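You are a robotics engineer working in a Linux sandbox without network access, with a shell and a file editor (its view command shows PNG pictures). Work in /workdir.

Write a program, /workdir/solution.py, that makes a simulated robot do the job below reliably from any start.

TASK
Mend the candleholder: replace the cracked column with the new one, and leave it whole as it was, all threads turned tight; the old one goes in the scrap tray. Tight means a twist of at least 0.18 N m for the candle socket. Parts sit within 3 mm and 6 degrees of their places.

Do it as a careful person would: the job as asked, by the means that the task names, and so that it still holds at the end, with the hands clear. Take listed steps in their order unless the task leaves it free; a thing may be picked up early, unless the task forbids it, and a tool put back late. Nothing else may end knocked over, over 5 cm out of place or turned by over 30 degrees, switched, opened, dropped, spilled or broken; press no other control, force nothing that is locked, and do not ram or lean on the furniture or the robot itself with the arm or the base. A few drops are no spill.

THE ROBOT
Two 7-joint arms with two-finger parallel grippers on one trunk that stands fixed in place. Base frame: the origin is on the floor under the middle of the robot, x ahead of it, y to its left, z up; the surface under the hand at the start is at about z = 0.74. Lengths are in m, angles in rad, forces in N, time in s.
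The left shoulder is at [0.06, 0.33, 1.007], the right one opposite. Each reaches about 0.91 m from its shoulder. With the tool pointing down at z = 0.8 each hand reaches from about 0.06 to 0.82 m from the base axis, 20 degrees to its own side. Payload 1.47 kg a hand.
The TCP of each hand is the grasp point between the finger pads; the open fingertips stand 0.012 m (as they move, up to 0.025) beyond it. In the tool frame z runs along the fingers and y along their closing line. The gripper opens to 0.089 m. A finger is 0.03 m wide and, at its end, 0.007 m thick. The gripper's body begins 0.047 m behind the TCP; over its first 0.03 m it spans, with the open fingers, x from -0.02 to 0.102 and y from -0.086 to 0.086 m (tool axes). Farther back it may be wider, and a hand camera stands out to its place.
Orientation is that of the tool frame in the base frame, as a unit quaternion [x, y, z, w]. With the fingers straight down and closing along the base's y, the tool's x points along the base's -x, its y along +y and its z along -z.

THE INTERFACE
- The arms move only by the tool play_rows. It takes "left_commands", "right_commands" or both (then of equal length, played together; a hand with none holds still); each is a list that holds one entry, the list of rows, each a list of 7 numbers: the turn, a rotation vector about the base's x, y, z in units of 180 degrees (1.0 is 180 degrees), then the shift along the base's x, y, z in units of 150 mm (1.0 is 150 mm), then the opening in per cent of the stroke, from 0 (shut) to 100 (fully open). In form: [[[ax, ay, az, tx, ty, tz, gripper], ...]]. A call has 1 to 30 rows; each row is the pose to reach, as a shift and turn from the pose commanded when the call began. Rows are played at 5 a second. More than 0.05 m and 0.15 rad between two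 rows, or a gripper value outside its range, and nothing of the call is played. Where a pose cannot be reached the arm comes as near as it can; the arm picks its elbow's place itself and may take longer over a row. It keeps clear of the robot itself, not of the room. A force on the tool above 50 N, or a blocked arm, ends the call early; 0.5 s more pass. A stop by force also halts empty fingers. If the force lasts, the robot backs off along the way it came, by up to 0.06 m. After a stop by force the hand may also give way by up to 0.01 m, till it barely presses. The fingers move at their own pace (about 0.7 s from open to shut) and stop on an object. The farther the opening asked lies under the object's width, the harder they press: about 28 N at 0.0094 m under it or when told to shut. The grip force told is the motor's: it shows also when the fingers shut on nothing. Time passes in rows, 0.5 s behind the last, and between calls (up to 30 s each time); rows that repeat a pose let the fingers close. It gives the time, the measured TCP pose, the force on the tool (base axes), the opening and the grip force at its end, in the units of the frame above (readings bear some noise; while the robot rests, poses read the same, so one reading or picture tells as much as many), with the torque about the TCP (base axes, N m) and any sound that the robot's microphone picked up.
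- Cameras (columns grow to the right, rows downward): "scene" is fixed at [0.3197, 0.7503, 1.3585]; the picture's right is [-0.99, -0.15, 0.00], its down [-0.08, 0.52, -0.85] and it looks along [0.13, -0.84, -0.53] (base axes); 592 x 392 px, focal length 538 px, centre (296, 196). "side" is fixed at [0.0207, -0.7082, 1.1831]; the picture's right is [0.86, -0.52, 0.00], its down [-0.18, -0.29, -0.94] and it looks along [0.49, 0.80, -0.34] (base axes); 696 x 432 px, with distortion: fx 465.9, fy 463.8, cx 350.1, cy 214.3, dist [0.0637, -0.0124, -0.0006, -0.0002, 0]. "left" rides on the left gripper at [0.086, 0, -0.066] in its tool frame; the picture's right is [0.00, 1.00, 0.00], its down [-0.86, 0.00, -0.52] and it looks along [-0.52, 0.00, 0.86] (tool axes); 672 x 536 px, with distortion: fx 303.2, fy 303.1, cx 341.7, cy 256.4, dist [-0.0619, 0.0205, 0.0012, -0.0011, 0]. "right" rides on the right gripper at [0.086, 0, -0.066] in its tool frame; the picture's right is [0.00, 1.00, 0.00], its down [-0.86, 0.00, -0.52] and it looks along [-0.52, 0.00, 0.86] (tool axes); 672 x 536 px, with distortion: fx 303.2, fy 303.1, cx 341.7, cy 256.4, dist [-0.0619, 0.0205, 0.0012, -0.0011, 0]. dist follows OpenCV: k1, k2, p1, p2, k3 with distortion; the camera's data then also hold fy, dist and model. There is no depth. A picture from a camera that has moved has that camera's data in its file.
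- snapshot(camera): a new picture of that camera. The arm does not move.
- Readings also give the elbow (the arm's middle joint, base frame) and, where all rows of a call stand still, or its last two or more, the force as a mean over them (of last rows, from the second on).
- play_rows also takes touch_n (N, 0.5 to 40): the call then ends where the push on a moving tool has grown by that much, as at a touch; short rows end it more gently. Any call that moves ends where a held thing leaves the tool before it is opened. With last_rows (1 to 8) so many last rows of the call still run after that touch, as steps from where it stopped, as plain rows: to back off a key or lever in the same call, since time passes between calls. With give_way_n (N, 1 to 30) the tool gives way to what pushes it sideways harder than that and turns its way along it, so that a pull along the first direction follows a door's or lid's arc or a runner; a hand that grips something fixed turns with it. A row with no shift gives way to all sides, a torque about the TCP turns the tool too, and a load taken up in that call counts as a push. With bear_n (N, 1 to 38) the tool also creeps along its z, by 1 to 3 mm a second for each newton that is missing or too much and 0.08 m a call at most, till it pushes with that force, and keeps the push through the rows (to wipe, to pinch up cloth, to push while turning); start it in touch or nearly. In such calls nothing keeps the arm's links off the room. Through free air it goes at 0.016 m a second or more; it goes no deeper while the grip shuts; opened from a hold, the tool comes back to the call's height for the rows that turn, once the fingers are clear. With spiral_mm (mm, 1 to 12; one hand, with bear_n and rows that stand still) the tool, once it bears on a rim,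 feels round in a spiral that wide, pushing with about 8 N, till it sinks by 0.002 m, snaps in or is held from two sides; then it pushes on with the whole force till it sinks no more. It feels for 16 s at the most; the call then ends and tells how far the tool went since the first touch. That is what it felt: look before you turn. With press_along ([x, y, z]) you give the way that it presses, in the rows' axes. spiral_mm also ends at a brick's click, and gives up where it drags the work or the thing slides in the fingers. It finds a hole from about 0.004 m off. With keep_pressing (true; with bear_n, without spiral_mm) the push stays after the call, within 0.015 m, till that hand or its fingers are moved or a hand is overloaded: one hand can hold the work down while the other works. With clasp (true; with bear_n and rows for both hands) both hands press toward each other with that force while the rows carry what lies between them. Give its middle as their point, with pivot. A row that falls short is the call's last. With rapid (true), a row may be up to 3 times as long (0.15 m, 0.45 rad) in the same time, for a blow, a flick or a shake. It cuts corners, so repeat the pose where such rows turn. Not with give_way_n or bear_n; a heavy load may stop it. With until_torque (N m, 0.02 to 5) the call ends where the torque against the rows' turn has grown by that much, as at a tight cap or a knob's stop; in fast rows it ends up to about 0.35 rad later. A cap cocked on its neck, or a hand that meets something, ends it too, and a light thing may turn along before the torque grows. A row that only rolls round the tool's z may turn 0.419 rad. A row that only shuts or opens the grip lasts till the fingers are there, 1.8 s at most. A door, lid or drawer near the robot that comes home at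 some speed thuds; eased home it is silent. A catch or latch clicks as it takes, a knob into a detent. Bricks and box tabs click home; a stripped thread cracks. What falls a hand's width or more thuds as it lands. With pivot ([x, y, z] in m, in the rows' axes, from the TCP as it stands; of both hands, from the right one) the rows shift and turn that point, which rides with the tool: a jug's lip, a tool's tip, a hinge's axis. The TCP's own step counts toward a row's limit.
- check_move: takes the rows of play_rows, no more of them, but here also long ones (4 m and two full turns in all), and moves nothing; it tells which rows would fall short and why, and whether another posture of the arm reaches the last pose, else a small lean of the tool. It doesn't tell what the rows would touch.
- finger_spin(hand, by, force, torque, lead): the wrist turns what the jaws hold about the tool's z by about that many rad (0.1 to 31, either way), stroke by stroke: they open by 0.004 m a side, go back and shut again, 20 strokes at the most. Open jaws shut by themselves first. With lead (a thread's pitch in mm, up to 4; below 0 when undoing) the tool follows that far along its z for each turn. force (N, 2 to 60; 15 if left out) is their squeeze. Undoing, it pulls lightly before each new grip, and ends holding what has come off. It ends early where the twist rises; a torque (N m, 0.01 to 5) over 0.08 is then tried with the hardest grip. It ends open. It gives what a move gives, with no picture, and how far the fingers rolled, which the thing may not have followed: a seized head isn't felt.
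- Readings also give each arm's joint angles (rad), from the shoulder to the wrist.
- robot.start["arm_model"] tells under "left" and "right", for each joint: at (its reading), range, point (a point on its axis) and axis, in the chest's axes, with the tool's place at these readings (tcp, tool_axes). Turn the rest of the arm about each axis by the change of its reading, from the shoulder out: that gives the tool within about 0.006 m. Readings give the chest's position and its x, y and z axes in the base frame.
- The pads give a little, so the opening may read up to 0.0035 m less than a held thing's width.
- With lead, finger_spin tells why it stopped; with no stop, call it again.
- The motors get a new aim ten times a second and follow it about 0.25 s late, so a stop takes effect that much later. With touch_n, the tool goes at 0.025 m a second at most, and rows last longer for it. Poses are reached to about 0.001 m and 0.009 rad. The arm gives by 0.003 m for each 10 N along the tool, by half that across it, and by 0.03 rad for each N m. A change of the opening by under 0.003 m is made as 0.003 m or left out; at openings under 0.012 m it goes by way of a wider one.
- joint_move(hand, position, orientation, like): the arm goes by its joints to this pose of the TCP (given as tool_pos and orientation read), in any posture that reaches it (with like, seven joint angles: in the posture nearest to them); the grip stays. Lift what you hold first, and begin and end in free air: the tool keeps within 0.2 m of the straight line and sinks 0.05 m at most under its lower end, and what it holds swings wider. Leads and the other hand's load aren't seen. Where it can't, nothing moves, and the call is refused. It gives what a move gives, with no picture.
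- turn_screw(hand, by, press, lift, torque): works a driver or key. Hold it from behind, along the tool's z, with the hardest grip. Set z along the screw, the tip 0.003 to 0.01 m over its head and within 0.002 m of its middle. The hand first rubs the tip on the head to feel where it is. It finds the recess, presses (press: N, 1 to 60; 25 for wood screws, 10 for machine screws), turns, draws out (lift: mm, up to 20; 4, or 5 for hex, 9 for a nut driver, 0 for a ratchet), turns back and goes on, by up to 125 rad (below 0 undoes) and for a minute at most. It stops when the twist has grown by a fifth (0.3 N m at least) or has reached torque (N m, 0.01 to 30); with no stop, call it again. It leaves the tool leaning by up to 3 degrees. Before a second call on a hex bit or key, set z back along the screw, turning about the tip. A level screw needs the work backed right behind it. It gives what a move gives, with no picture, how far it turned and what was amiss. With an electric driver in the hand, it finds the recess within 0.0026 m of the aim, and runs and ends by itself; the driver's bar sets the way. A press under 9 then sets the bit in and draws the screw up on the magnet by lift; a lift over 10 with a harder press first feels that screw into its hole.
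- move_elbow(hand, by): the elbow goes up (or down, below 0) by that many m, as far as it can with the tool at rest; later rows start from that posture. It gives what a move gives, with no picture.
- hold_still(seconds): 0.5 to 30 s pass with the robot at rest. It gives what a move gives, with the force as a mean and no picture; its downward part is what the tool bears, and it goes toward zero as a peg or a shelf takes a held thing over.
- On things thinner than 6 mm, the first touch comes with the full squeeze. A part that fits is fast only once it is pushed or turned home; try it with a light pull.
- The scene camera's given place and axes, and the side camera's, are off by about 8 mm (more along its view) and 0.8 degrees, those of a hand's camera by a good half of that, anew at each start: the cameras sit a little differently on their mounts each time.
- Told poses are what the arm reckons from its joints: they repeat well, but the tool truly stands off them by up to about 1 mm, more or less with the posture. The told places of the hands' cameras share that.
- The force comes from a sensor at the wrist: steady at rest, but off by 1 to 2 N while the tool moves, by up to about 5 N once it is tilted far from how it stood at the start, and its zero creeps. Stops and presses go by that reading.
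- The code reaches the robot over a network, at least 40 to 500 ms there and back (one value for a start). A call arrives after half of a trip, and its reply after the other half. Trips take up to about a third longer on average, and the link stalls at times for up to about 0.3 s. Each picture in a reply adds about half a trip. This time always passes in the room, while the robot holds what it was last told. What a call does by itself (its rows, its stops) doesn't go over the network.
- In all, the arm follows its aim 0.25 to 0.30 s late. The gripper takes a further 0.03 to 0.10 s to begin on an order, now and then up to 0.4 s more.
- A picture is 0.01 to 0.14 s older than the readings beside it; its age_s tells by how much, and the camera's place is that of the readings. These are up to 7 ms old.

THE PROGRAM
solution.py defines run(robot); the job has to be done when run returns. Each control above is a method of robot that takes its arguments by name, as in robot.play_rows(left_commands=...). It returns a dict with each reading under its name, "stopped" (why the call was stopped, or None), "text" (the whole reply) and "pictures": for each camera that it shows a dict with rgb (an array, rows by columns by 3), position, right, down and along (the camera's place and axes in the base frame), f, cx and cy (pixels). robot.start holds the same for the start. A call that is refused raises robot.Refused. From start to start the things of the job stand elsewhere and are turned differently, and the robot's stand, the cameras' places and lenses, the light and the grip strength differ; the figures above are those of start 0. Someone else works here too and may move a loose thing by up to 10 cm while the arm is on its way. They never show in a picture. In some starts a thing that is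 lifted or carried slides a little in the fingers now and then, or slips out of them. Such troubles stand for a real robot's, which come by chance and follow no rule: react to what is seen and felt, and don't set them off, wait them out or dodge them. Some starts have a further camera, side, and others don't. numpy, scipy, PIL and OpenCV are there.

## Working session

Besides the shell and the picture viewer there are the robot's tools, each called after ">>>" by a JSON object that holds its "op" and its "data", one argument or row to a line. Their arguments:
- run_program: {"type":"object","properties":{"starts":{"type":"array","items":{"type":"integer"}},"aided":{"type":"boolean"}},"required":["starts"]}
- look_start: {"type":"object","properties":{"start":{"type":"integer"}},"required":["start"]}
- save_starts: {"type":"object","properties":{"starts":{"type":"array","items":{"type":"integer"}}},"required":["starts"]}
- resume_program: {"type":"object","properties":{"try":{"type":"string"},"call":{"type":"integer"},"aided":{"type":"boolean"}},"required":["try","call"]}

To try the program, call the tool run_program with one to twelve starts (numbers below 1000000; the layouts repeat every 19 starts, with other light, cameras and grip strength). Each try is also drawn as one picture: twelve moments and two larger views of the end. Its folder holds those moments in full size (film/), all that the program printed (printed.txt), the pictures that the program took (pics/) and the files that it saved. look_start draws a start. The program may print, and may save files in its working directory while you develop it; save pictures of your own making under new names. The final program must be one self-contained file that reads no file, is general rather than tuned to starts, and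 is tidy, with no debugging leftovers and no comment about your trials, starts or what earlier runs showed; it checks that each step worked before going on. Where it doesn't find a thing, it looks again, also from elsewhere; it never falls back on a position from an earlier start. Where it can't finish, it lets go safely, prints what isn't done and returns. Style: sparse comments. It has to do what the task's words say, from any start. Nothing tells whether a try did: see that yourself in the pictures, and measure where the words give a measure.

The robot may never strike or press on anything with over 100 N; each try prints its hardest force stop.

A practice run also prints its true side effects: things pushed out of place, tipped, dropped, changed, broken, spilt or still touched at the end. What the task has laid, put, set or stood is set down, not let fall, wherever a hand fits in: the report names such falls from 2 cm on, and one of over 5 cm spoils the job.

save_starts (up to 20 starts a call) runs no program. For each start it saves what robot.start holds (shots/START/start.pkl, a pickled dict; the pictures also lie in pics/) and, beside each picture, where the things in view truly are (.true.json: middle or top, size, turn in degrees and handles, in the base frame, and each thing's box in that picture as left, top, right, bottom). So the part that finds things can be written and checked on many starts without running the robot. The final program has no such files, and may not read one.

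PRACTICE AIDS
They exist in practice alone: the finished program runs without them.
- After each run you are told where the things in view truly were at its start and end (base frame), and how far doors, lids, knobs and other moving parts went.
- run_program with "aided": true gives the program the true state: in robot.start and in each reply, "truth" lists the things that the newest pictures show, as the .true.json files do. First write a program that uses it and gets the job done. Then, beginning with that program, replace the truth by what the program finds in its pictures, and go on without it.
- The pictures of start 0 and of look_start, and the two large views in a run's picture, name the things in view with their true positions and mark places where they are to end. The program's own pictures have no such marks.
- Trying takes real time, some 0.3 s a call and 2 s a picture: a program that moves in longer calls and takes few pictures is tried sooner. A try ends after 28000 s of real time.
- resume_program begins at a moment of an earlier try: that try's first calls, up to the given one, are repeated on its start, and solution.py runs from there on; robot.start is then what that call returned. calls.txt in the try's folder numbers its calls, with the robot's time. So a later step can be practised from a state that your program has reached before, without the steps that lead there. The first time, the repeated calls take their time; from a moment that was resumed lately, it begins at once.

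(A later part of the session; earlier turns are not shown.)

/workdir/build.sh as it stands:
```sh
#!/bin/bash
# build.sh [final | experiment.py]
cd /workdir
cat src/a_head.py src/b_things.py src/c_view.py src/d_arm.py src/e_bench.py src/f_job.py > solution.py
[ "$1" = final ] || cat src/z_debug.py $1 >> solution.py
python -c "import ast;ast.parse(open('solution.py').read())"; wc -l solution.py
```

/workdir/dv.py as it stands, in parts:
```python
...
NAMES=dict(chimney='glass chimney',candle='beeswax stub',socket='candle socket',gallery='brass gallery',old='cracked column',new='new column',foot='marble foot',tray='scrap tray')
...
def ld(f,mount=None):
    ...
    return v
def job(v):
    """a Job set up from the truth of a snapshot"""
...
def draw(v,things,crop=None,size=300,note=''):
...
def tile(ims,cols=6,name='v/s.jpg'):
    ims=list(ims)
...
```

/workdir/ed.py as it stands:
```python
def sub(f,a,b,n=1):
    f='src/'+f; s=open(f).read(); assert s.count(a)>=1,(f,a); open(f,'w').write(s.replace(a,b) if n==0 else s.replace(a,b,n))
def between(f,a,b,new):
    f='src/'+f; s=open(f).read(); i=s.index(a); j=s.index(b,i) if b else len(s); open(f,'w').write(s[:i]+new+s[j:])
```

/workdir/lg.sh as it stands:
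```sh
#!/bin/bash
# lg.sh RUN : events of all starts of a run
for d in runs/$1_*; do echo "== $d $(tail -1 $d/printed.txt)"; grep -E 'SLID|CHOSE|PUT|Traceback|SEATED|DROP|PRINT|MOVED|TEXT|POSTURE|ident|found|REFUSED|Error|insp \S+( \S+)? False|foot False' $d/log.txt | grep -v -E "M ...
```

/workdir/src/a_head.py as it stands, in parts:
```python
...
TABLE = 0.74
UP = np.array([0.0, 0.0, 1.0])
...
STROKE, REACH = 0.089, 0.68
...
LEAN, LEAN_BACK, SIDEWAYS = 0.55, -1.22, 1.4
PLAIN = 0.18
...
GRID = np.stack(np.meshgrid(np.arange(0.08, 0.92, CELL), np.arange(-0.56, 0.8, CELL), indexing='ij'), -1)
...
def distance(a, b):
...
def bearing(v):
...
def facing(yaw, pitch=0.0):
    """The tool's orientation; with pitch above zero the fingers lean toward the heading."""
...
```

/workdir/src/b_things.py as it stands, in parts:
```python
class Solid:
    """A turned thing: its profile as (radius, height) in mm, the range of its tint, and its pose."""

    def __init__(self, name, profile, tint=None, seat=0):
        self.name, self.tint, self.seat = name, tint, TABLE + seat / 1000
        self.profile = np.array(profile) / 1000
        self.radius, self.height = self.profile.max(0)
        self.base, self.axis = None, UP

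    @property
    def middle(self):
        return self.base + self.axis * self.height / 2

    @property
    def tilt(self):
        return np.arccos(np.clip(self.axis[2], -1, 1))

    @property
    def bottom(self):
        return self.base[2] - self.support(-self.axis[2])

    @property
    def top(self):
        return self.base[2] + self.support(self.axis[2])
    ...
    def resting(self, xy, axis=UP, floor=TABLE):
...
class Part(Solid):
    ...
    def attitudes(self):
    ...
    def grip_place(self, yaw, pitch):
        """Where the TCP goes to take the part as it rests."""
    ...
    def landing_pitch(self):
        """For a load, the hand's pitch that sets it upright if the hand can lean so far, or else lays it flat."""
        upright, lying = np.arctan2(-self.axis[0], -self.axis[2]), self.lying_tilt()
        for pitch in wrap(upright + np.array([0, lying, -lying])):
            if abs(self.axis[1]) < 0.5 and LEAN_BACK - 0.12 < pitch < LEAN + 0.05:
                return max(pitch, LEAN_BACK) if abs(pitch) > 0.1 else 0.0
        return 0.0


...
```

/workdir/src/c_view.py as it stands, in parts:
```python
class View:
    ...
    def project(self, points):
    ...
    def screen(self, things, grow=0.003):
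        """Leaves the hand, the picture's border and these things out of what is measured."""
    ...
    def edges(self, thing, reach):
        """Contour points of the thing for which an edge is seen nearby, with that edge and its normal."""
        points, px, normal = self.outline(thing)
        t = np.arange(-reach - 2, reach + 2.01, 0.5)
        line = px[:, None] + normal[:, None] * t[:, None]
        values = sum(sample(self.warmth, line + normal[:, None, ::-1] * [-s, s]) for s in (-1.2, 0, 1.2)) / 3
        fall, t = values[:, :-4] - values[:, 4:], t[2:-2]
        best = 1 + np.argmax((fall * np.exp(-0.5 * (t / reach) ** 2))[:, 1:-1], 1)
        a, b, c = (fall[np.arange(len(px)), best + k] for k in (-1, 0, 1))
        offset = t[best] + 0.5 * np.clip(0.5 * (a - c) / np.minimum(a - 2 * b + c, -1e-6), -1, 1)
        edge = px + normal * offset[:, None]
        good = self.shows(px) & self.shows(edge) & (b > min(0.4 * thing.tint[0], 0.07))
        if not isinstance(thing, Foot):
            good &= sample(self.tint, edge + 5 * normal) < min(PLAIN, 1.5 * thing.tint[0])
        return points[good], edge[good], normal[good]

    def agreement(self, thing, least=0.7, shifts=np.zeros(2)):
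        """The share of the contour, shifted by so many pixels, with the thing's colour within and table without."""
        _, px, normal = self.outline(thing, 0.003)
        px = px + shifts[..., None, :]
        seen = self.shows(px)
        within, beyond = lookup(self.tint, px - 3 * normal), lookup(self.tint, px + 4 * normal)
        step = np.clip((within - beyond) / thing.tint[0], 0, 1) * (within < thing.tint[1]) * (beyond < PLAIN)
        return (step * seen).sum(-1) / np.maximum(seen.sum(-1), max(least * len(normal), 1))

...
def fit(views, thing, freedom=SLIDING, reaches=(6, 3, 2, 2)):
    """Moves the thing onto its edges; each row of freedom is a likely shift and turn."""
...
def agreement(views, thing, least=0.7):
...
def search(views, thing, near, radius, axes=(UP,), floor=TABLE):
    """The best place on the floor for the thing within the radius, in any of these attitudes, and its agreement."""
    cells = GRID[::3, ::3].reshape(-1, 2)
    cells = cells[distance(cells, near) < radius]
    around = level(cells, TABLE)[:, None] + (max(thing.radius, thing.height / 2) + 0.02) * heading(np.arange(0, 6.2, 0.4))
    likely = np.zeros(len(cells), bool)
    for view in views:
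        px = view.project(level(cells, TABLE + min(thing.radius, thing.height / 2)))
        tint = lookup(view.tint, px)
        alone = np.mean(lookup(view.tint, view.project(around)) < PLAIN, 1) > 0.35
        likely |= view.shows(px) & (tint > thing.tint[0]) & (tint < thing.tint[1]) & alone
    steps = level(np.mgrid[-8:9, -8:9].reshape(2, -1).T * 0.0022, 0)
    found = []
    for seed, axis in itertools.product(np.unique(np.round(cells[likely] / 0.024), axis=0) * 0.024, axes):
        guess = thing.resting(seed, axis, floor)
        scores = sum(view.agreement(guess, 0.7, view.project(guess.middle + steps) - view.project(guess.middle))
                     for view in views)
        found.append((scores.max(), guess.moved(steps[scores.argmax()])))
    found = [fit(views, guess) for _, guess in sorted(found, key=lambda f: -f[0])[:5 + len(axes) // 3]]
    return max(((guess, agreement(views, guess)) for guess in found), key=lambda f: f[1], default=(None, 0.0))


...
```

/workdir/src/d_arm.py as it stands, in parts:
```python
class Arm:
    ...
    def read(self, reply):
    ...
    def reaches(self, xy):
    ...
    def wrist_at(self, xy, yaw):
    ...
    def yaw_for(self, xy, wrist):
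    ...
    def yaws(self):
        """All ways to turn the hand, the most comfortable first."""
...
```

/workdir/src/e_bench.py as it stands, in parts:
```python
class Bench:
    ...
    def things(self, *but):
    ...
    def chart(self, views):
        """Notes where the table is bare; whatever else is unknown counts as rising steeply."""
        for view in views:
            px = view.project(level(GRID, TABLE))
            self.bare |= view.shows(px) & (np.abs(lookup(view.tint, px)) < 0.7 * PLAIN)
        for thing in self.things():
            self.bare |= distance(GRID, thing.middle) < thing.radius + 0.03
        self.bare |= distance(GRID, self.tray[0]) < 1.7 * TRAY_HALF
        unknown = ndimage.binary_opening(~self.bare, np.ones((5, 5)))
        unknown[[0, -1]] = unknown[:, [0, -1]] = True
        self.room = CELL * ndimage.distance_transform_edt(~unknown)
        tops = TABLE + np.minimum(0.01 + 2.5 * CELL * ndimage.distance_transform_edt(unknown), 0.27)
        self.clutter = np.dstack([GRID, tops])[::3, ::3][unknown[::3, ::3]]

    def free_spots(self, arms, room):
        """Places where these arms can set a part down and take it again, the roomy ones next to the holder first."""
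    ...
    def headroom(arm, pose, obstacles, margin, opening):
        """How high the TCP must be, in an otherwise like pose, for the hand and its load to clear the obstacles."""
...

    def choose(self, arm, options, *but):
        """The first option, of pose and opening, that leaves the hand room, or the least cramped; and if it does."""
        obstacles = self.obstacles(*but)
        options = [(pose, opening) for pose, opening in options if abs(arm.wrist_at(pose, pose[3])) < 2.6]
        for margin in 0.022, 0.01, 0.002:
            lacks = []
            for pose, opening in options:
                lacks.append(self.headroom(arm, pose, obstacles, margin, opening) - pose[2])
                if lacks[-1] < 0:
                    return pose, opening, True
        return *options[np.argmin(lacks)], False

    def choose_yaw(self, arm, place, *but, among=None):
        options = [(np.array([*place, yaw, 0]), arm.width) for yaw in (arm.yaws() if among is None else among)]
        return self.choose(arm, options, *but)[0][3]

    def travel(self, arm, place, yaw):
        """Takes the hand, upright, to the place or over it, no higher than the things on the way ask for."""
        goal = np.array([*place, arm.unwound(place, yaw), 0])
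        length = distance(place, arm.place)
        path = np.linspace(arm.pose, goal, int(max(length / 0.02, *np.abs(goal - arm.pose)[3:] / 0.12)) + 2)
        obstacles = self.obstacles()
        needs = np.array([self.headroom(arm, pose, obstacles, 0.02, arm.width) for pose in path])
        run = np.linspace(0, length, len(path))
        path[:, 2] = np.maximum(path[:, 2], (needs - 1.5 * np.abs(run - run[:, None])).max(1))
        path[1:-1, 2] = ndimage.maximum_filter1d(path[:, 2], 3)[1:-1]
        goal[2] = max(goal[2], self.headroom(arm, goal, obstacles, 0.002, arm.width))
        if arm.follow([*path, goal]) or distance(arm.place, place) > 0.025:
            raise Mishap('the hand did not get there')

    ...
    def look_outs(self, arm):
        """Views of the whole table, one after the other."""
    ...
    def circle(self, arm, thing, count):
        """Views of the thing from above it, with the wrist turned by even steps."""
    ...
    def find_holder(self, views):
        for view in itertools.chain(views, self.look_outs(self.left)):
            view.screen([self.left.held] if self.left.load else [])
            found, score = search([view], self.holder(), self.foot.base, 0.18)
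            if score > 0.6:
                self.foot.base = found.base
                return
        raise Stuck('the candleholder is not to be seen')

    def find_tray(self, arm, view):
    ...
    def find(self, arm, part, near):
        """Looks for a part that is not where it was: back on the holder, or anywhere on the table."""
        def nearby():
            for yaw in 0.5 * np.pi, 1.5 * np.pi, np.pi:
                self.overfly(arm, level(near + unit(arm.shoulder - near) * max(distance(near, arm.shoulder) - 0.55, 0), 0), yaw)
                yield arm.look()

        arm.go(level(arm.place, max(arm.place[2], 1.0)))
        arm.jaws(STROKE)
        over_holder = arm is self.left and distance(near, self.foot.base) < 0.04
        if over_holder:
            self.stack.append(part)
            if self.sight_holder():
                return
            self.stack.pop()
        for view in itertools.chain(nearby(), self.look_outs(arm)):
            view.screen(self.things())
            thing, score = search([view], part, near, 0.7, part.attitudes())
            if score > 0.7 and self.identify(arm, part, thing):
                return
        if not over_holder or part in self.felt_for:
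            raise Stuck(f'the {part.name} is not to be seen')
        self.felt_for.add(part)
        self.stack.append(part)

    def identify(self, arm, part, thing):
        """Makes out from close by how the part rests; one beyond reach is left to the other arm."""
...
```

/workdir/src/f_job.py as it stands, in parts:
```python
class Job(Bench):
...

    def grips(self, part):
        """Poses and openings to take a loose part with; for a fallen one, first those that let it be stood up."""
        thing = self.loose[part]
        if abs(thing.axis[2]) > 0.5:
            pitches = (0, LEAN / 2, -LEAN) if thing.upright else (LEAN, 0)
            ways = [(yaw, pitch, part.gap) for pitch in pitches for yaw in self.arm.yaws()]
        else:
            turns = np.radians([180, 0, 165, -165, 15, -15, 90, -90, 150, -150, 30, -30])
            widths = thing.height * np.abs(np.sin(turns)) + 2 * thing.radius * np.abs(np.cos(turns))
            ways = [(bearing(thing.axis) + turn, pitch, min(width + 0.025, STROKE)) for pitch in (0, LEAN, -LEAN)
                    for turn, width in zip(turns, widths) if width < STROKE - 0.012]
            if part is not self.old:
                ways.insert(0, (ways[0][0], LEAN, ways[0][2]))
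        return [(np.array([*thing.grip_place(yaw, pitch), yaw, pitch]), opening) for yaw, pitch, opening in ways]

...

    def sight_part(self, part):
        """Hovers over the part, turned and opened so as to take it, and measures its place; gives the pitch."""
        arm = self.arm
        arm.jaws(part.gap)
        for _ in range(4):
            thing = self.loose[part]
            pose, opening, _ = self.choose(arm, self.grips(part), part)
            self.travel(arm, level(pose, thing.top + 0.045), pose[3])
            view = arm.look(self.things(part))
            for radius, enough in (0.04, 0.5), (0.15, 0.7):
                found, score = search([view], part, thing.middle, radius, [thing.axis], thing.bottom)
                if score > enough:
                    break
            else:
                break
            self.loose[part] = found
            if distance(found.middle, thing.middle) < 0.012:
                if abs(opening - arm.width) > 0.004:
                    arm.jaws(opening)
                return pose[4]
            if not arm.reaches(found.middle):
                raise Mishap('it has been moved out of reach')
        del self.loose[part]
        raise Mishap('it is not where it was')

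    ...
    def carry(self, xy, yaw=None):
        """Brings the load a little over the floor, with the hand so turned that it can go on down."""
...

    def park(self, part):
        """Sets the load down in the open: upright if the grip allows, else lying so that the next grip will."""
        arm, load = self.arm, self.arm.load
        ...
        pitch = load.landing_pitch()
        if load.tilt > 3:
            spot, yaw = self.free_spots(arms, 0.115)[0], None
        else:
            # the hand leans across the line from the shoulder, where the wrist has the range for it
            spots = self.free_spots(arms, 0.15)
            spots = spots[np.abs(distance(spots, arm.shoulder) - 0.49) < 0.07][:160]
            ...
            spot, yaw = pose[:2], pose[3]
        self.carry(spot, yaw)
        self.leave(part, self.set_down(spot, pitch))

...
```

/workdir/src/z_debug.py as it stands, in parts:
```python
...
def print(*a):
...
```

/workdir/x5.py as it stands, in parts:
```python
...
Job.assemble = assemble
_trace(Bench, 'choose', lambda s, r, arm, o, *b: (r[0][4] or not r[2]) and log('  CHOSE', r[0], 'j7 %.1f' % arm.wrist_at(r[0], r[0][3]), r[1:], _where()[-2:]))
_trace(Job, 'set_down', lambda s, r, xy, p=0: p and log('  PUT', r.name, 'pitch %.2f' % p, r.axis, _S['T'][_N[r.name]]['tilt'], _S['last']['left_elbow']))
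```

```bash
cd /workdir && for s in 37 41 42; do echo == $s; ./lg.sh 020 175 | awk "/start$s/{p=1;next} /^==/{p=0} p" | head -42; done
```

```text
== 37
163 334.1 SLID new column [0. 0.3 6.5] tilt 53 w 0.054 z 0.8639 [assemble, tip]
164 335.5 MOVED new column [0.593, 0.259, 0.86] -> [0.544, 0.22, 0.765] 20.0 tilt 105 hand [0.5933, 0.2539, 0.8637] [assemble, jaws]
164 335.5 TEXT [heard: thud] [assemble, jaws]
165 337.9 MOVED new column [0.544, 0.22, 0.765] -> [0.516, 0.176, 0.765] -106.0 tilt 105 hand [0.5933, 0.2539, 0.8636] [assemble]
165 337.9 DROP new column [0.593, 0.254, 0.864] -> [0.516, 0.176, 0.765] tilt 105 off foot 0.110
165 337.9 PRINT Trouble with the new column: tumbled.
177 375.1 ident new column True (array([0.52, 0.18, 0.77]), array([ 0.94, -0.26, -0.24]), array([0.7, 1.1, 0.6])) true tilt 105 37
177 375.1 found new column loose
177 375.1 CHOSE [0.51 0.18 0.77 2.87 0. ] j7 0.1 (np.float64(0.07980000000000001), False) [fetch, in_the_way]
177 375.1 CHOSE [ 0.51 0.18 0.77 2.87 -0.55] j7 0.1 (np.float64(0.07980000000000001), True) [fetch, in_the_way]
193 405.5 CHOSE [ 0.51 0.18 0.77 2.87 -0.55] j7 0.1 (np.float64(0.07980000000000001), True) [fetch, in_the_way]
194 407.6 CHOSE [ 0.51 0.18 0.77 2.87 -0.55] j7 0.1 (np.float64(0.07980000000000001), True) [pick, sight_part]
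204 428.0 SLID new column [ 4.4 0.6 11. ] tilt 137 w 0.0535 z 0.846 [fetch, pick, tip]
204 428.0 CHOSE [ 0.59 0.48 0.77 4.82 -0.55] j7 1.4 (0.0535, True) [park]
206 435.0 SLID new column [ 4.8 -0.2 11.2] tilt 106 w 0.0535 z 0.845 [park, set_down, tip]
208 441.6 MOVED new column [0.591, 0.49, 0.765] -> [0.596, 0.491, 0.765] 6.0 tilt 105 hand [0.5923, 0.4803, 0.7721] [park, set_down, release, jaws]
211 446.3 PUT new column pitch -0.55 [ 0. 0.97 -0.24] 105 [0.2192, 0.3609, 1.2569]
218 454.4 ident new column True (array([0.6 , 0.49, 0.77]), array([-0.16, 0.96, -0.24]), array([0.5, 0.2, 0.6])) true tilt 105 45
218 454.4 CHOSE [0.6 0.49 0.77 4.88 0.55] j7 1.5 (np.float64(0.07980000000000001), True) [fetch, in_the_way]
219 459.9 CHOSE [0.6 0.49 0.77 4.88 0.55] j7 1.5 (np.float64(0.07980000000000001), True) [pick, sight_part]
229 483.0 SLID new column [8.7 0.2 3.8] tilt 73 w 0.052 z 0.8448 [fetch, pick, tip]
229 483.0 CHOSE [ 0.59 0.48 0.77 2.02 -1.22] j7 -1.4 (0.052, True) [park]
232 493.2 SLID new column [ 9.1 -0.6 4. ] tilt 3 w 0.052 z 0.8458 [park, set_down, tip]
237 505.5 PUT new column pitch -1.22 [0. 0. 1.] 0 [0.2011, 0.4062, 1.2581]
272 568.3 SLID brass gallery [ 1.2 -0.4 15.6] tilt 60 w 0.0595 z 0.8587 [assemble, tip]
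273 569.8 MOVED brass gallery [0.528, 0.096, 0.852] -> [0.529, 0.001, 0.748] 135.0 tilt 180 hand [0.5283, 0.11, 0.8586] [assemble, jaws]
274 572.1 DROP gallery [0.528, 0.11, 0.859] -> [0.529, 0.001, 0.748] tilt 180 off foot 0.185
274 572.1 PRINT Trouble with the gallery: tumbled.
285 592.4 ident gallery True (array([0.53, 0. , 0.75]), array([ 0., 0., -1.]), array([0.6, 1. , 0.5])) true tilt 180 58
285 592.4 found gallery loose
310 643.0 ident gallery True (array([0.59, 0.48, 0.75]), array([ 0., 0., -1.]), array([ 0.5, 1. , -0.5])) true tilt 180 64
310 643.0 CHOSE [0.6 0.47 0.77 2.36 0.55] j7 -1.0 (np.float64(0.085), True) [fetch, in_the_way]
311 648.4 CHOSE [0.6 0.47 0.77 2.36 0.55] j7 -1.0 (np.float64(0.085), True) [pick, sight_part]
320 666.3 SLID brass gallery [ 1.8 0. 21.1] tilt 149 w 0.0595 z 0.7981 [fetch, pick, tip]
322 674.5 SLID brass gallery [ 0.2 0.1 21.9] tilt 164 w 0.0595 z 0.7819 [park, set_down, shift]
323 675.9 MOVED brass gallery [0.592, 0.48, 0.76] -> [0.59, 0.481, 0.748] -163.0 tilt 180 hand [0.5919, 0.48, 0.7826] [park, set_down, release, jaws]
331 685.4 ident gallery True (array([0.59, 0.48, 0.75]), array([ 0., 0., -1.]), array([0.3, 0.8, 0.5])) true tilt 180 69
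331 685.4 CHOSE [0.6 0.47 0.77 2.36 0.55] j7 -1.0 (np.float64(0.085), True) [fetch, in_the_way]
332 690.5 CHOSE [0.6 0.47 0.77 2.36 0.55] j7 -1.0 (np.float64(0.085), True) [pick, sight_part]
343 710.7 SLID brass gallery [ 0.7 0.1 22.4] tilt 149 w 0.0595 z 0.7984 [fetch, pick, tip]
345 719.0 SLID brass gallery [-0.1 0.3 23. ] tilt 161 w 0.0595 z 0.783 [park, set_down, shift]
354 729.8 ident gallery True (array([0.59, 0.48, 0.75]), array([ 0., 0., -1.]), array([ -0.1, 3.5, -11.5])) true tilt 161 74
== 41
144 265.5 SLID new column [ 0.4 -0.6 7.4] tilt 48 w 0.054 z 0.8456 [assemble, tip]
145 266.7 MOVED new column [0.474, 0.144, 0.841] -> [0.501, 0.21, 0.765] -166.0 tilt 105 hand [0.4765, 0.1492, 0.8458] [assemble, jaws]
146 268.9 DROP new column [0.476, 0.149, 0.846] -> [0.501, 0.21, 0.765] tilt 105 off foot 0.221
146 268.9 PRINT Trouble with the new column: tumbled.
157 301.3 ident new column True (array([0.5 , 0.21, 0.77]), array([ 0.42, 0.87, -0.24]), array([-0.2, -0.1, 0.6])) true tilt 105 38
157 301.3 found new column loose
181 348.9 ident new column True (array([0.51, 0.16, 0.77]), array([-0.15, -0.96, -0.24]), array([0.4, 1.6, 0.6])) true tilt 105 44
196 375.2 MOVED new column [0.511, 0.153, 0.765] -> [0.503, 0.154, 0.764] 8.0 tilt 105 hand [0.5127, 0.1602, 0.7735] [park, set_down, release, jaws]
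205 387.9 ident new column True (array([0.51, 0.16, 0.77]), array([-0.14, -0.96, -0.24]), array([0.2, 1.2, 0.6])) true tilt 105 50
227 424.9 ident new column True (array([0.51, 0.16, 0.77]), array([-0.18, -0.95, -0.24]), array([0.7, 1.4, 0.6])) true tilt 105 56
240 448.7 MOVED new column [0.513, 0.159, 0.765] -> [0.509, 0.159, 0.765] 5.0 tilt 105 hand [0.5132, 0.1662, 0.7729] [park, set_down, release, jaws]
249 461.4 ident new column True (array([0.51, 0.16, 0.77]), array([-0.15, -0.96, -0.24]), array([0.7, 1.9, 0.6])) true tilt 105 62
272 498.8 ident new column True (array([0.51, 0.16, 0.77]), array([-0.15, -0.96, -0.24]), array([0.7, 2. , 0.6])) true tilt 105 68
296 537.4 ident new column True (array([0.51, 0.16, 0.77]), array([-0.17, -0.96, -0.24]), array([0.3, 1.9, 0.6])) true tilt 105 74
321 577.6 ident new column True (array([0.51, 0.16, 0.77]), array([-0.2 , -0.95, -0.24]), array([0.7, 1.5, 0.6])) true tilt 105 80
343 615.0 ident new column True (array([0.51, 0.16, 0.77]), array([-0.16, -0.96, -0.24]), array([0.9, 1.1, 0.6])) true tilt 105 86
365 652.4 ident new column True (array([0.51, 0.16, 0.77]), array([-0.2 , -0.95, -0.24]), array([0.1, 1.6, 0.6])) true tilt 105 92
390 692.3 ident new column True (array([0.51, 0.16, 0.77]), array([-0.17, -0.96, -0.24]), array([0.4, 1.4, 0.6])) true tilt 105 98
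412 729.2 ident new column True (array([0.51, 0.16, 0.77]), array([-0.19, -0.95, -0.24]), array([0.9, 1.1, 0.6])) true tilt 105 104
412 729.2 PRINT Stopped: too many mishaps with the new column. Not done: fit the new column; fit the gallery; fit the candle socket; fit the candle; fit the chimney
== 42
141 270.8 ident gallery True (array([0.24, 0.1 , 0.75]), array([0., 0., 1.]), array([-0.4, 0.7, 0.5])) true tilt 0 29
174 350.4 SLID new column [-0.2 0.4 7. ] tilt 60 w 0.0536 z 0.8457 [assemble, tip]
175 351.8 MOVED new column [0.483, 0.06, 0.842] -> [0.473, 0.021, 0.765] -54.0 tilt 105 hand [0.4797, 0.0552, 0.8457] [assemble, jaws]
176 354.2 DROP new column [0.48, 0.055, 0.846] -> [0.473, 0.021, 0.765] tilt 105 off foot 0.161
176 354.2 PRINT Trouble with the new column: tumbled.
188 386.7 ident new column True (array([0.47, 0.02, 0.77]), array([-0.5 , -0.83, -0.24]), array([-0.5, 1.1, 0.6])) true tilt 105 40
188 386.7 found new column loose
188 386.7 CHOSE [ 0.47 0.03 0.77 -3.68 -0.55] j7 0.1 (0.089, True) [fetch, in_the_way]
189 391.0 CHOSE [ 0.47 0.03 0.77 -3.68 -0.55] j7 0.1 (0.089, True) [pick, sight_part]
195 406.1 MOVED new column [0.473, 0.021, 0.765] -> [0.478, 0.019, 0.764] -49.0 tilt 105 hand [0.4722, 0.0294, 0.7723] [fetch, pick, reach_down, go]
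196 408.0 MOVED new column [0.478, 0.019, 0.764] -> [0.481, 0.024, 0.765] -46.0 tilt 104 hand [0.4725, 0.0293, 0.7728] [fetch, pick, grasp, jaws]
198 412.0 SLID new column [ 4. 0.2 12.1] tilt 101 w 0.0757 z 0.8491 [fetch, pick, tip]
202 424.4 MOVED new column [0.548, 0.466, 0.765] -> [0.545, 0.463, 0.765] 13.0 tilt 105 hand [0.5444, 0.4644, 0.7777] [park, set_down, release, jaws]
210 435.5 ident new column True (array([0.54, 0.46, 0.77]), array([ 0.31, -0.92, -0.24]), array([-0.2, 1.1, 0.6])) true tilt 105 45
235 481.1 ident new column True (array([0.54, 0.47, 0.77]), array([-0.1 , 0.97, -0.24]), array([0.2, 0.1, 0.6])) true tilt 105 51
235 481.1 CHOSE [0.54 0.46 0.77 4.82 0.55] j7 1.4 (np.float64(0.07980000000000001), True) [fetch, in_the_way]
236 487.0 CHOSE [0.54 0.46 0.77 4.82 0.55] j7 1.4 (np.float64(0.07980000000000001), True) [pick, sight_part]
249 513.1 SLID new column [ 7.3 -0.1 4.3] tilt 73 w 0.0524 z 0.8443 [fetch, pick, tip]
249 513.1 CHOSE [ 0.45 0.51 0.77 2.18 -1.22] j7 -1.4 (0.0524, True) [park]
252 522.9 SLID new column [7.3 0.2 4.3] tilt 3 w 0.0524 z 0.8446 [park, set_down, tip]
257 534.9 PUT new column pitch -1.22 [0. 0. 1.] 0 [0.109, 0.3532, 1.3]
289 595.6 SLID brass gallery [ 1. -0.2 15.9] tilt 61 w 0.0584 z 0.862 [assemble, tip]
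290 597.0 MOVED brass gallery [0.282, 0.077, 0.855] -> [0.191, -0.018, 0.748] 117.0 tilt 180 hand [0.2915, 0.0874, 0.8621] [assemble, jaws]
290 597.0 TEXT [heard: thud] [assemble, jaws]
291 599.4 DROP gallery [0.292, 0.087, 0.862] -> [0.191, -0.018, 0.748] tilt 180 off foot 0.262
291 599.4 PRINT Trouble with the gallery: tumbled.
311 648.2 PRINT Stopped: the gallery is not to be seen. Not done: fit the gallery; fit the candle socket; fit the candle; fit the chimney
```

```bash
cd /workdir && cat > t34.py <<'E'
from dv import *
ims=[]
for n in range(61,69):
    v=ld(f'runs/020_start42/snap_{n:03d}_*'); J=job(v)
    g=J.gallery.resting([.191,-.018],-UP); v.screen([t for t in J.things() if t.name!='gallery']); f=fit([v],g)
    print(n,v.tag,v.agreement(f),search([v],J.gallery,g.middle,.1,J.gallery.attitudes())[1])
    ims.append(draw(v,[f],crop=1,size=380))
tile(ims,4)
E
python t34.py
```

```text
61 find-nearby 0.6351351351351351 0.6527777777777778
62 find-nearby 0.6081081081081081 0.6486486486486487
63 find-nearby 0.32432432432432434 0.5005221495757232
64 find-look_outs 0.42471042471042475 0.5495494857257858
65 find-look_outs 0.32432432432432434 0.4594594594594595
66 find-look_outs 0.35135135135135137 0.48938508935876796
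67 find-look_outs 0.0 0.0
68 find-look_outs 0.0 0.0
```

View /workdir/v/s.jpg

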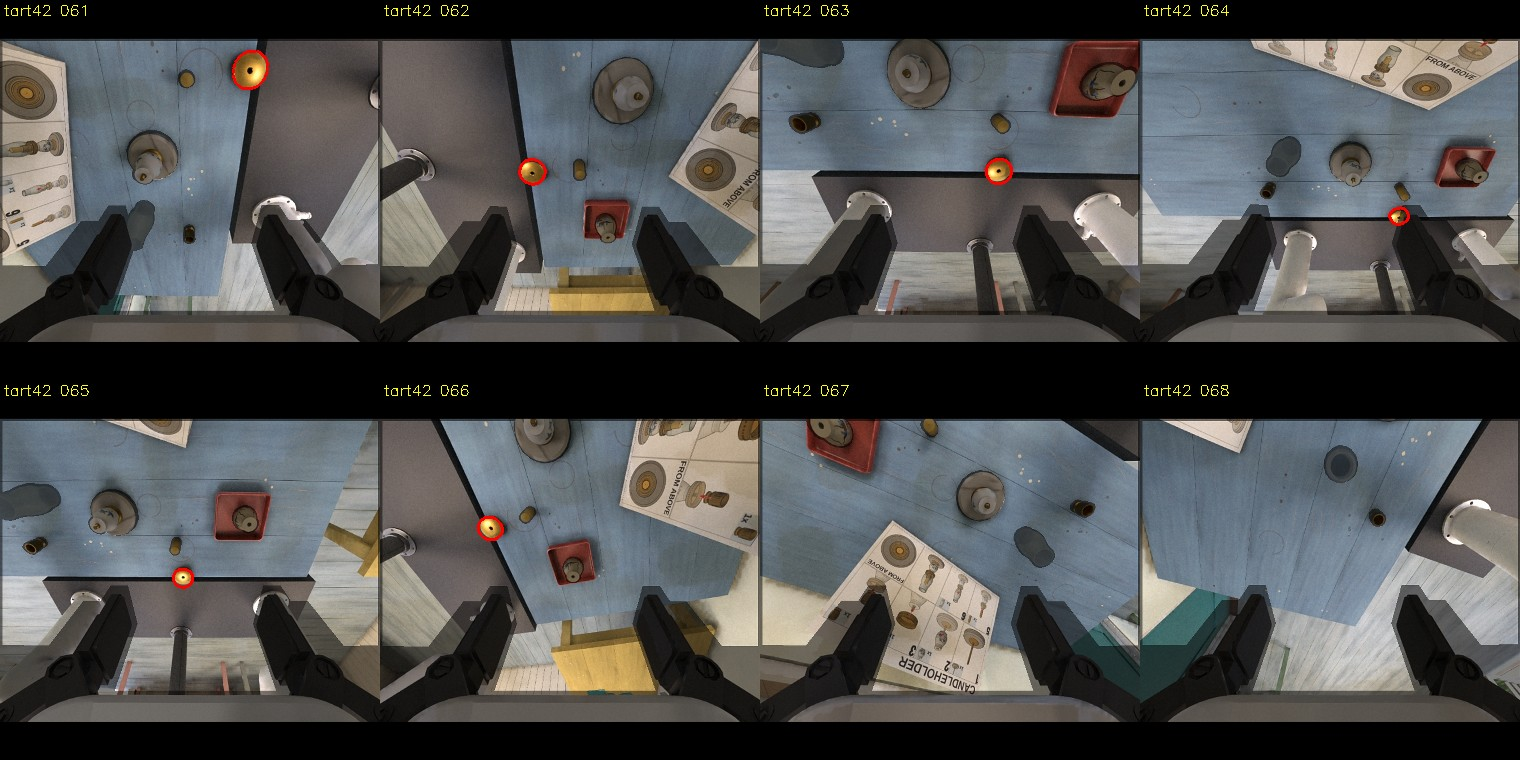

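```bash
cd /workdir && python - <<'E'
exec(open('ed.py').read())
sub('c_view.py',"""        step = np.clip((within - beyond) / thing.tint[0], 0, 1) * (within < thing.tint[1]) * (beyond < PLAIN)
""","""        step = np.clip((within - beyond) / thing.tint[0], 0, 1) * (within < thing.tint[1]) * (beyond < thing.backdrop)
""")
sub('c_view.py',"< min(PLAIN, 1.5 * thing.tint[0])","< min(thing.backdrop, 1.5 * thing.tint[0])")
sub('c_view.py',"view.project(around)) < PLAIN, 1)","view.project(around)) < thing.backdrop, 1)")
sub('b_things.py',"    @property\n    def middle(self):",'''    @property
    def backdrop(self):
        """The tint below which the ground is told from the thing."""
        return max(PLAIN, 0.75 * self.tint[0])

    @property
    def middle(self):''')
E
cat > t36.py <<'E'
from dv import *
from multiprocessing import Pool
import os
def f(fn):
    v=ld(fn); J=job(v); out=[]
    if J.foot.base[0]==0: return out
    for k in 'gallery','socket','candle','old':
        part=getattr(J,k); t=v.T.get(NAMES[k])
        v.screen([x for x in J.things() if x.name!=part.name]+([part.resting(t['centre'])] if t else []),0.015 if t else .003)
        if t:
            px=v.project(np.array(t['centre'])); cv2.circle(v.open,tuple(px.astype(int).tolist()),int(303*.06/np.linalg.norm(v.eye-t['centre'])),0,-1)
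        th,sc=search([v],part,(.4,.1),.7,part.attitudes())
        out.append((round(float(sc),2),k,fn[5:30],th and np.round(th.middle,2)))
    return out
fs=sorted(glob.glob('runs/0[12][068]_*/snap_*find-[nl]*'))[::2]
print(len(fs),os.cpu_count())
with Pool(os.cpu_count()) as p: r=sum(p.map(f,fs),[])
for x in sorted(r,key=lambda x:-x[0])[:14]: print(x)
E
python t34.py; time python t36.py
```

```text
61 find-nearby 1.0 1.0
62 find-nearby 0.9992059243691934 0.9992059243691934
63 find-nearby 0.9727170789563978 0.9989441536568306
64 find-look_outs 0.6787921655132043 0.7672287046218932
65 find-look_outs 0.9894922617319468 0.9997322494919235
66 find-look_outs 0.9993867616395693 1.0
67 find-look_outs 0.0 0.0
68 find-look_outs 0.0 0.0
36 2
(0.93, 'socket', '020_start42/snap_066_left', array([ 0.88, -0.17,  0.75]))
(0.92, 'gallery', '016_start33/snap_028_left', array([ 0.33, -0.53,  0.77]))
(0.84, 'candle', '020_start42/snap_066_left', array([ 0.88, -0.18,  0.75]))
(0.73, 'gallery', '020_start42/snap_066_left', array([ 0.3 , -0.44,  0.77]))
(0.67, 'socket', '016_start33/snap_028_left', array([ 0.33, -0.53,  0.75]))
(0.67, 'old', '016_start33/snap_028_left', array([ 0.33, -0.54,  0.77]))
(0.67, 'socket', '020_start42/snap_062_left', array([ 0.25, -0.43,  0.75]))
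(0.64, 'socket', '018_start33/snap_035_left', array([0.65, 0.74, 0.75]))
(0.63, 'socket', '018_start33/snap_059_left', array([0.63, 0.74, 0.75]))
(0.63, 'gallery', '020_start42/snap_062_left', array([ 0.25, -0.43,  0.77]))
(0.62, 'candle', '016_start33/snap_030_left', array([0.86, 0.35, 0.75]))
(0.61, 'candle', '018_start33/snap_012_left', array([0.9 , 0.37, 0.75]))
(0.61, 'socket', '018_start35/snap_076_left', array([ 0.4 , -0.43,  0.75]))
(0.61, 'socket', '018_start35/snap_090_left', array([ 0.4 , -0.43,  0.75]))
real	2m20.879s
user	3m51.084s
sys	0m0.580s
```

```bash
cd /workdir && python - <<'E'
exec(open('ed.py').read())
between('b_things.py',"    @property\n    def backdrop","    @property\n    def middle","")
sub('b_things.py',"        self.base, self.axis = None, UP\n","        self.base, self.axis, self.backdrop = None, UP, PLAIN\n")
between('e_bench.py',"        for view in itertools.chain(nearby(), self.look_outs(arm)):","        if not over_holder or part",'''        views, again = itertools.tee(itertools.chain(nearby(), self.look_outs(arm)))
        # a part that shows nowhere against the bare table may lie on its edge or before something pale
        for part.backdrop, batch in (PLAIN, views), (max(PLAIN, 0.75 * part.tint[0]), again):
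            for view in batch:
                view.screen(self.things())
                thing, score = search([view], part, near, 0.7, part.attitudes())
                reached = thing and (self.left.reaches(thing.middle) or self.right.reaches(thing.middle))
                if reached and score > 0.7 and self.identify(arm, part, thing):
                    return
''')
sub('e_bench.py',"is not to be seen')\n        self.felt_for","is not to be seen within reach')\n        self.felt_for")
sub('e_bench.py',"""        tops = TABLE + np.minimum""","""        unknown &= GRID[..., 0] > 0.3
        tops = TABLE + np.minimum""")
sub('e_bench.py',"whatever else is unknown counts as rising steeply.","the rest, but for the robot's own side, counts as rising steeply.")
sub('b_things.py',"LEAN_BACK - 0.12 < pitch","LEAN_BACK - 0.2 < pitch")
between('e_bench.py',"    def choose(self","    def travel",'''    def choose(self, arm, options, *but):
        """The first option, of poses and opening, that leaves the hand room, or the least cramped; and if it does."""
        obstacles = self.obstacles(*but)
        options = [option for option in options if all(abs(arm.wrist_at(pose, pose[3])) < 2.6 for pose in option[0])]
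        for margin in 0.022, 0.01, 0.002:
            lacks = []
            for poses, opening in options:
                lacks.append(max(self.headroom(arm, pose, obstacles, margin, opening) - pose[2] for pose in poses))
                if lacks[-1] < 0:
                    return poses[0], opening, True
        poses, opening = options[np.argmin(lacks)] if options else ([None], None)
        return poses[0], opening, False

    def choose_yaw(self, arm, place, *but, among=None):
        options = [([np.array([*place, yaw, 0])], arm.width) for yaw in (arm.yaws() if among is None else among)]
        return self.choose(arm, options, *but)[0][3]

''')
between('f_job.py',"    def grips(self","    def sight_part",'''    def grip(self, part, *but):
        """The pose and opening to take a loose part with, if possible so as to stand it up, and if it has room."""
        thing = self.loose[part]
        if abs(thing.axis[2]) > 0.5:
            ways = [(yaw, part.gap) for yaw in self.arm.yaws()]
            turning = ways if thing.axis[2] < 0 else []
        else:
            turns = np.radians([180, 0, 165, -165, 15, -15, 90, -90, 150, -150, 30, -30])
            widths = thing.height * np.abs(np.sin(turns)) + 2 * thing.radius * np.abs(np.cos(turns))
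            ways = [(bearing(thing.axis) + turn, min(width + 0.025, STROKE))
                    for turn, width in zip(turns, widths) if width < STROKE - 0.012]
            turning = ways[:1]
        for pitch, some in (LEAN, [] if part is self.old else turning), (0, ways), (LEAN, ways), (-LEAN, ways), (0, ways):
            options = [([np.array([*thing.grip_place(yaw, pitch), yaw, pitch])], opening) for yaw, opening in some]
            pose, opening, roomy = self.choose(self.arm, options, part, *but)
            if roomy:
                break
        return pose, opening, roomy

    def in_the_way(self, part):
        """A standing part that has to go before the hand can get at this one, or None."""
        if self.grip(part)[2]:
            return None
        standing = [other for other, thing in self.loose.items() if thing.upright and other not in (part, self.old)]
        return next((other for other in standing if self.grip(part, other)[2]), None)

''')
sub('f_job.py',"self.choose(arm, self.grips(part), part)","self.grip(part)")
between('f_job.py',"        if load.tilt > 3:\n            spot","        self.carry(spot, yaw)",'''        if load.tilt > 3:
            spot, yaw = self.free_spots(arms, 0.115)[0], None
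        else:
            spot, yaw = self.turning_spot(arms, pitch)
''')
sub('f_job.py',"    def park(self, part):",'''    def turning_spot(self, arms, pitch):
        """Where, and how turned, the hand can land a fallen part, leaning across the line from its shoulder."""
        arm, load = self.arm, self.arm.load
        spots = self.free_spots(arms, 0.15)
        options = []
        for xy in spots[np.abs(distance(spots, arm.shoulder) - 0.49) < 0.07][:160]:
            for yaw in arm.yaw_for(xy, np.array([SIDEWAYS, -SIDEWAYS])):
                now, next_grip = (yaw + np.arctan2(load.axis[1], load.axis[0]), pitch), (yaw, LEAN)
                stands = facing(*now).apply(load.axis)[2] > 0.9
                leans = [now] if stands else [now, next_grip]
                options.append(([np.array([*xy, TABLE + 0.02, *lean]) for lean in leans], arm.width + 0.02))
        pose = self.choose(arm, options)[0]
        return pose[:2], pose[3]

    def park(self, part):''')
E
sed -i "s/(r\[0\]\[4\] or not r\[2\]) and log/r[0] is not None and (r[0][4] or not r[2]) and _where()[-2] != 'in_the_way' and log/" x5.py
./build.sh x5.py
```

```text
1343 solution.py
```

>>> {"op": "run_program", "data": {
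  "starts": [37,41,42,43],
  "aided": true
}}

```text
start 37: the program ran to its end; ended at 1262 s after 623 calls; force stops 0; side effects: none; picture: runs/021_start37/film.png
truly, at the start (base frame, m): marble foot middle [0.618, 0.159, 0.796], turned -37.0 degrees; new column middle [0.374, 0.035, 0.775], turned 120.0 degrees; brass gallery middle [0.618, 0.159, 0.846], turned -37.0 degrees; beeswax stub middle [0.618, 0.159, 0.889], turned -37.0 degrees; glass chimney middle [0.618, 0.159, 0.902], turned -37.0 degrees; candle socket middle [0.618, 0.159, 0.862], turned -37.0 degrees; cracked column middle [0.618, 0.159, 0.803], turned -37.0 degrees; lamp scrap top [0.445, -0.133, 0.744], turned -110.0 degrees; scrap tray middle [0.445, -0.133, 0.754], turned -110.0 degrees
truly, at the end (base frame, m): marble foot middle [0.626, 0.16, 0.796], turned -25.0 degrees; new column middle [0.626, 0.161, 0.803], turned -58.0 degrees; brass gallery middle [0.626, 0.161, 0.846], turned 179.0 degrees; beeswax stub middle [0.626, 0.16, 0.889], turned 169.0 degrees; glass chimney middle [0.627, 0.161, 0.902], turned 141.0 degrees; candle socket middle [0.626, 0.16, 0.862], turned 7.0 degrees; cracked column middle [0.448, -0.132, 0.779], turned -43.0 degrees
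The candle socket took a twist of 0.45 N m.
The candleholder is mended.
t 1262.0 calls 623 pics 128 cpu 94

start 41: the program ran to its end; ended at 739 s after 421 calls; force stops 0; side effects: none; picture: runs/021_start41/film.png
truly, at the start (base frame, m): marble foot middle [0.363, 0.036, 0.796], turned -96.0 degrees; new column middle [0.483, 0.146, 0.775], turned 120.0 degrees; brass gallery middle [0.363, 0.036, 0.846], turned -96.0 degrees; beeswax stub middle [0.363, 0.036, 0.889], turned -96.0 degrees; glass chimney middle [0.363, 0.036, 0.902], turned -96.0 degrees; candle socket middle [0.363, 0.036, 0.862], turned -96.0 degrees; cracked column middle [0.363, 0.036, 0.803], turned -96.0 degrees; lamp scrap top [0.385, -0.131, 0.744], turned -152.0 degrees; scrap tray middle [0.385, -0.131, 0.754], turned -152.0 degrees
truly, at the end (base frame, m): marble foot middle [0.364, 0.036, 0.796], turned -96.0 degrees; new column middle [0.512, 0.128, 0.775], turned -49.0 degrees; brass gallery middle [0.32, 0.368, 0.748], turned -21.0 degrees; beeswax stub middle [0.529, -0.016, 0.77], turned -97.0 degrees; glass chimney middle [0.336, 0.209, 0.8], turned -96.0 degrees; candle socket middle [0.448, 0.304, 0.76], turned -77.0 degrees; cracked column middle [0.385, -0.134, 0.779], turned -97.0 degrees; lamp scrap top [0.385, -0.131, 0.744], turned -152.0 degrees
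Stopped: too many mishaps with the new column. Not done:
t 738.6 calls 421 pics 92 cpu 47

start 42: the program ran to its end; ended at 1131 s after 572 calls; force stops 0; side effects: none; picture: runs/021_start42/film.png
truly, at the start (base frame, m): marble foot middle [0.386, 0.154, 0.796], turned -168.0 degrees; new column middle [0.47, 0.026, 0.775], turned -154.0 degrees; brass gallery middle [0.386, 0.154, 0.846], turned -168.0 degrees; beeswax stub middle [0.386, 0.154, 0.889], turned -168.0 degrees; glass chimney middle [0.386, 0.154, 0.902], turned -168.0 degrees; candle socket middle [0.386, 0.154, 0.862], turned -168.0 degrees; cracked column middle [0.386, 0.154, 0.803], turned -168.0 degrees; lamp scrap top [0.38, -0.17, 0.744], turned -90.0 degrees; scrap tray middle [0.38, -0.17, 0.754], turned -90.0 degrees; leaflet middle [0.685, 0.14, 0.873], turned -107.0 degrees
truly, at the end (base frame, m): marble foot middle [0.386, 0.155, 0.796], turned -167.0 degrees; new column middle [0.386, 0.155, 0.803], turned 86.0 degrees; brass gallery middle [0.386, 0.155, 0.846], turned -112.0 degrees; beeswax stub middle [0.386, 0.155, 0.889], turned 22.0 degrees; glass chimney middle [0.386, 0.155, 0.902], turned 22.0 degrees; candle socket middle [0.386, 0.155, 0.862], turned 106.0 degrees; cracked column middle [0.38, -0.176, 0.779], turned -168.0 degrees; lamp scrap top [0.38, -0.17, 0.744], turned -90.0 degrees
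The candle socket took a twist of 0.37 N m.
The candleholder is mended.
t 1131.3 calls 572 pics 114 cpu 76

start 43: the program ran to its end; ended at 1050 s after 496 calls; force stops 0; side effects: none; picture: runs/021_start43/film.png
truly, at the start (base frame, m): marble foot middle [0.372, 0.162, 0.796], turned -82.0 degrees; new column middle [0.448, 0.004, 0.775], turned -127.0 degrees; brass gallery middle [0.372, 0.162, 0.846], turned -82.0 degrees; beeswax stub middle [0.372, 0.162, 0.889], turned -82.0 degrees; glass chimney middle [0.372, 0.162, 0.902], turned -82.0 degrees; candle socket middle [0.372, 0.162, 0.862], turned -82.0 degrees; cracked column middle [0.372, 0.162, 0.803], turned -82.0 degrees; lamp scrap top [0.38, -0.17, 0.744], turned -90.0 degrees; scrap tray middle [0.38, -0.17, 0.754], turned -90.0 degrees; leaflet middle [0.74, 0.337, 0.873], turned -98.0 degrees
truly, at the end (base frame, m): marble foot middle [0.369, 0.166, 0.796], turned -73.0 degrees; new column middle [0.458, 0.368, 0.764], turned -174.0 degrees; brass gallery middle [0.593, 0.047, 0.748], turned -73.0 degrees; beeswax stub middle [0.256, 0.031, 0.77], turned -82.0 degrees; glass chimney middle [0.368, 0.338, 0.8], turned -77.0 degrees; candle socket middle [0.528, 0.241, 0.76], turned -171.0 degrees; cracked column middle [0.381, -0.178, 0.779], turned -74.0 degrees; lamp scrap top [0.38, -0.17, 0.744], turned -90.0 degrees
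Stopped: too many mishaps with the new column. Not done:
t 1049.4 calls 496 pics 115 cpu 186
```

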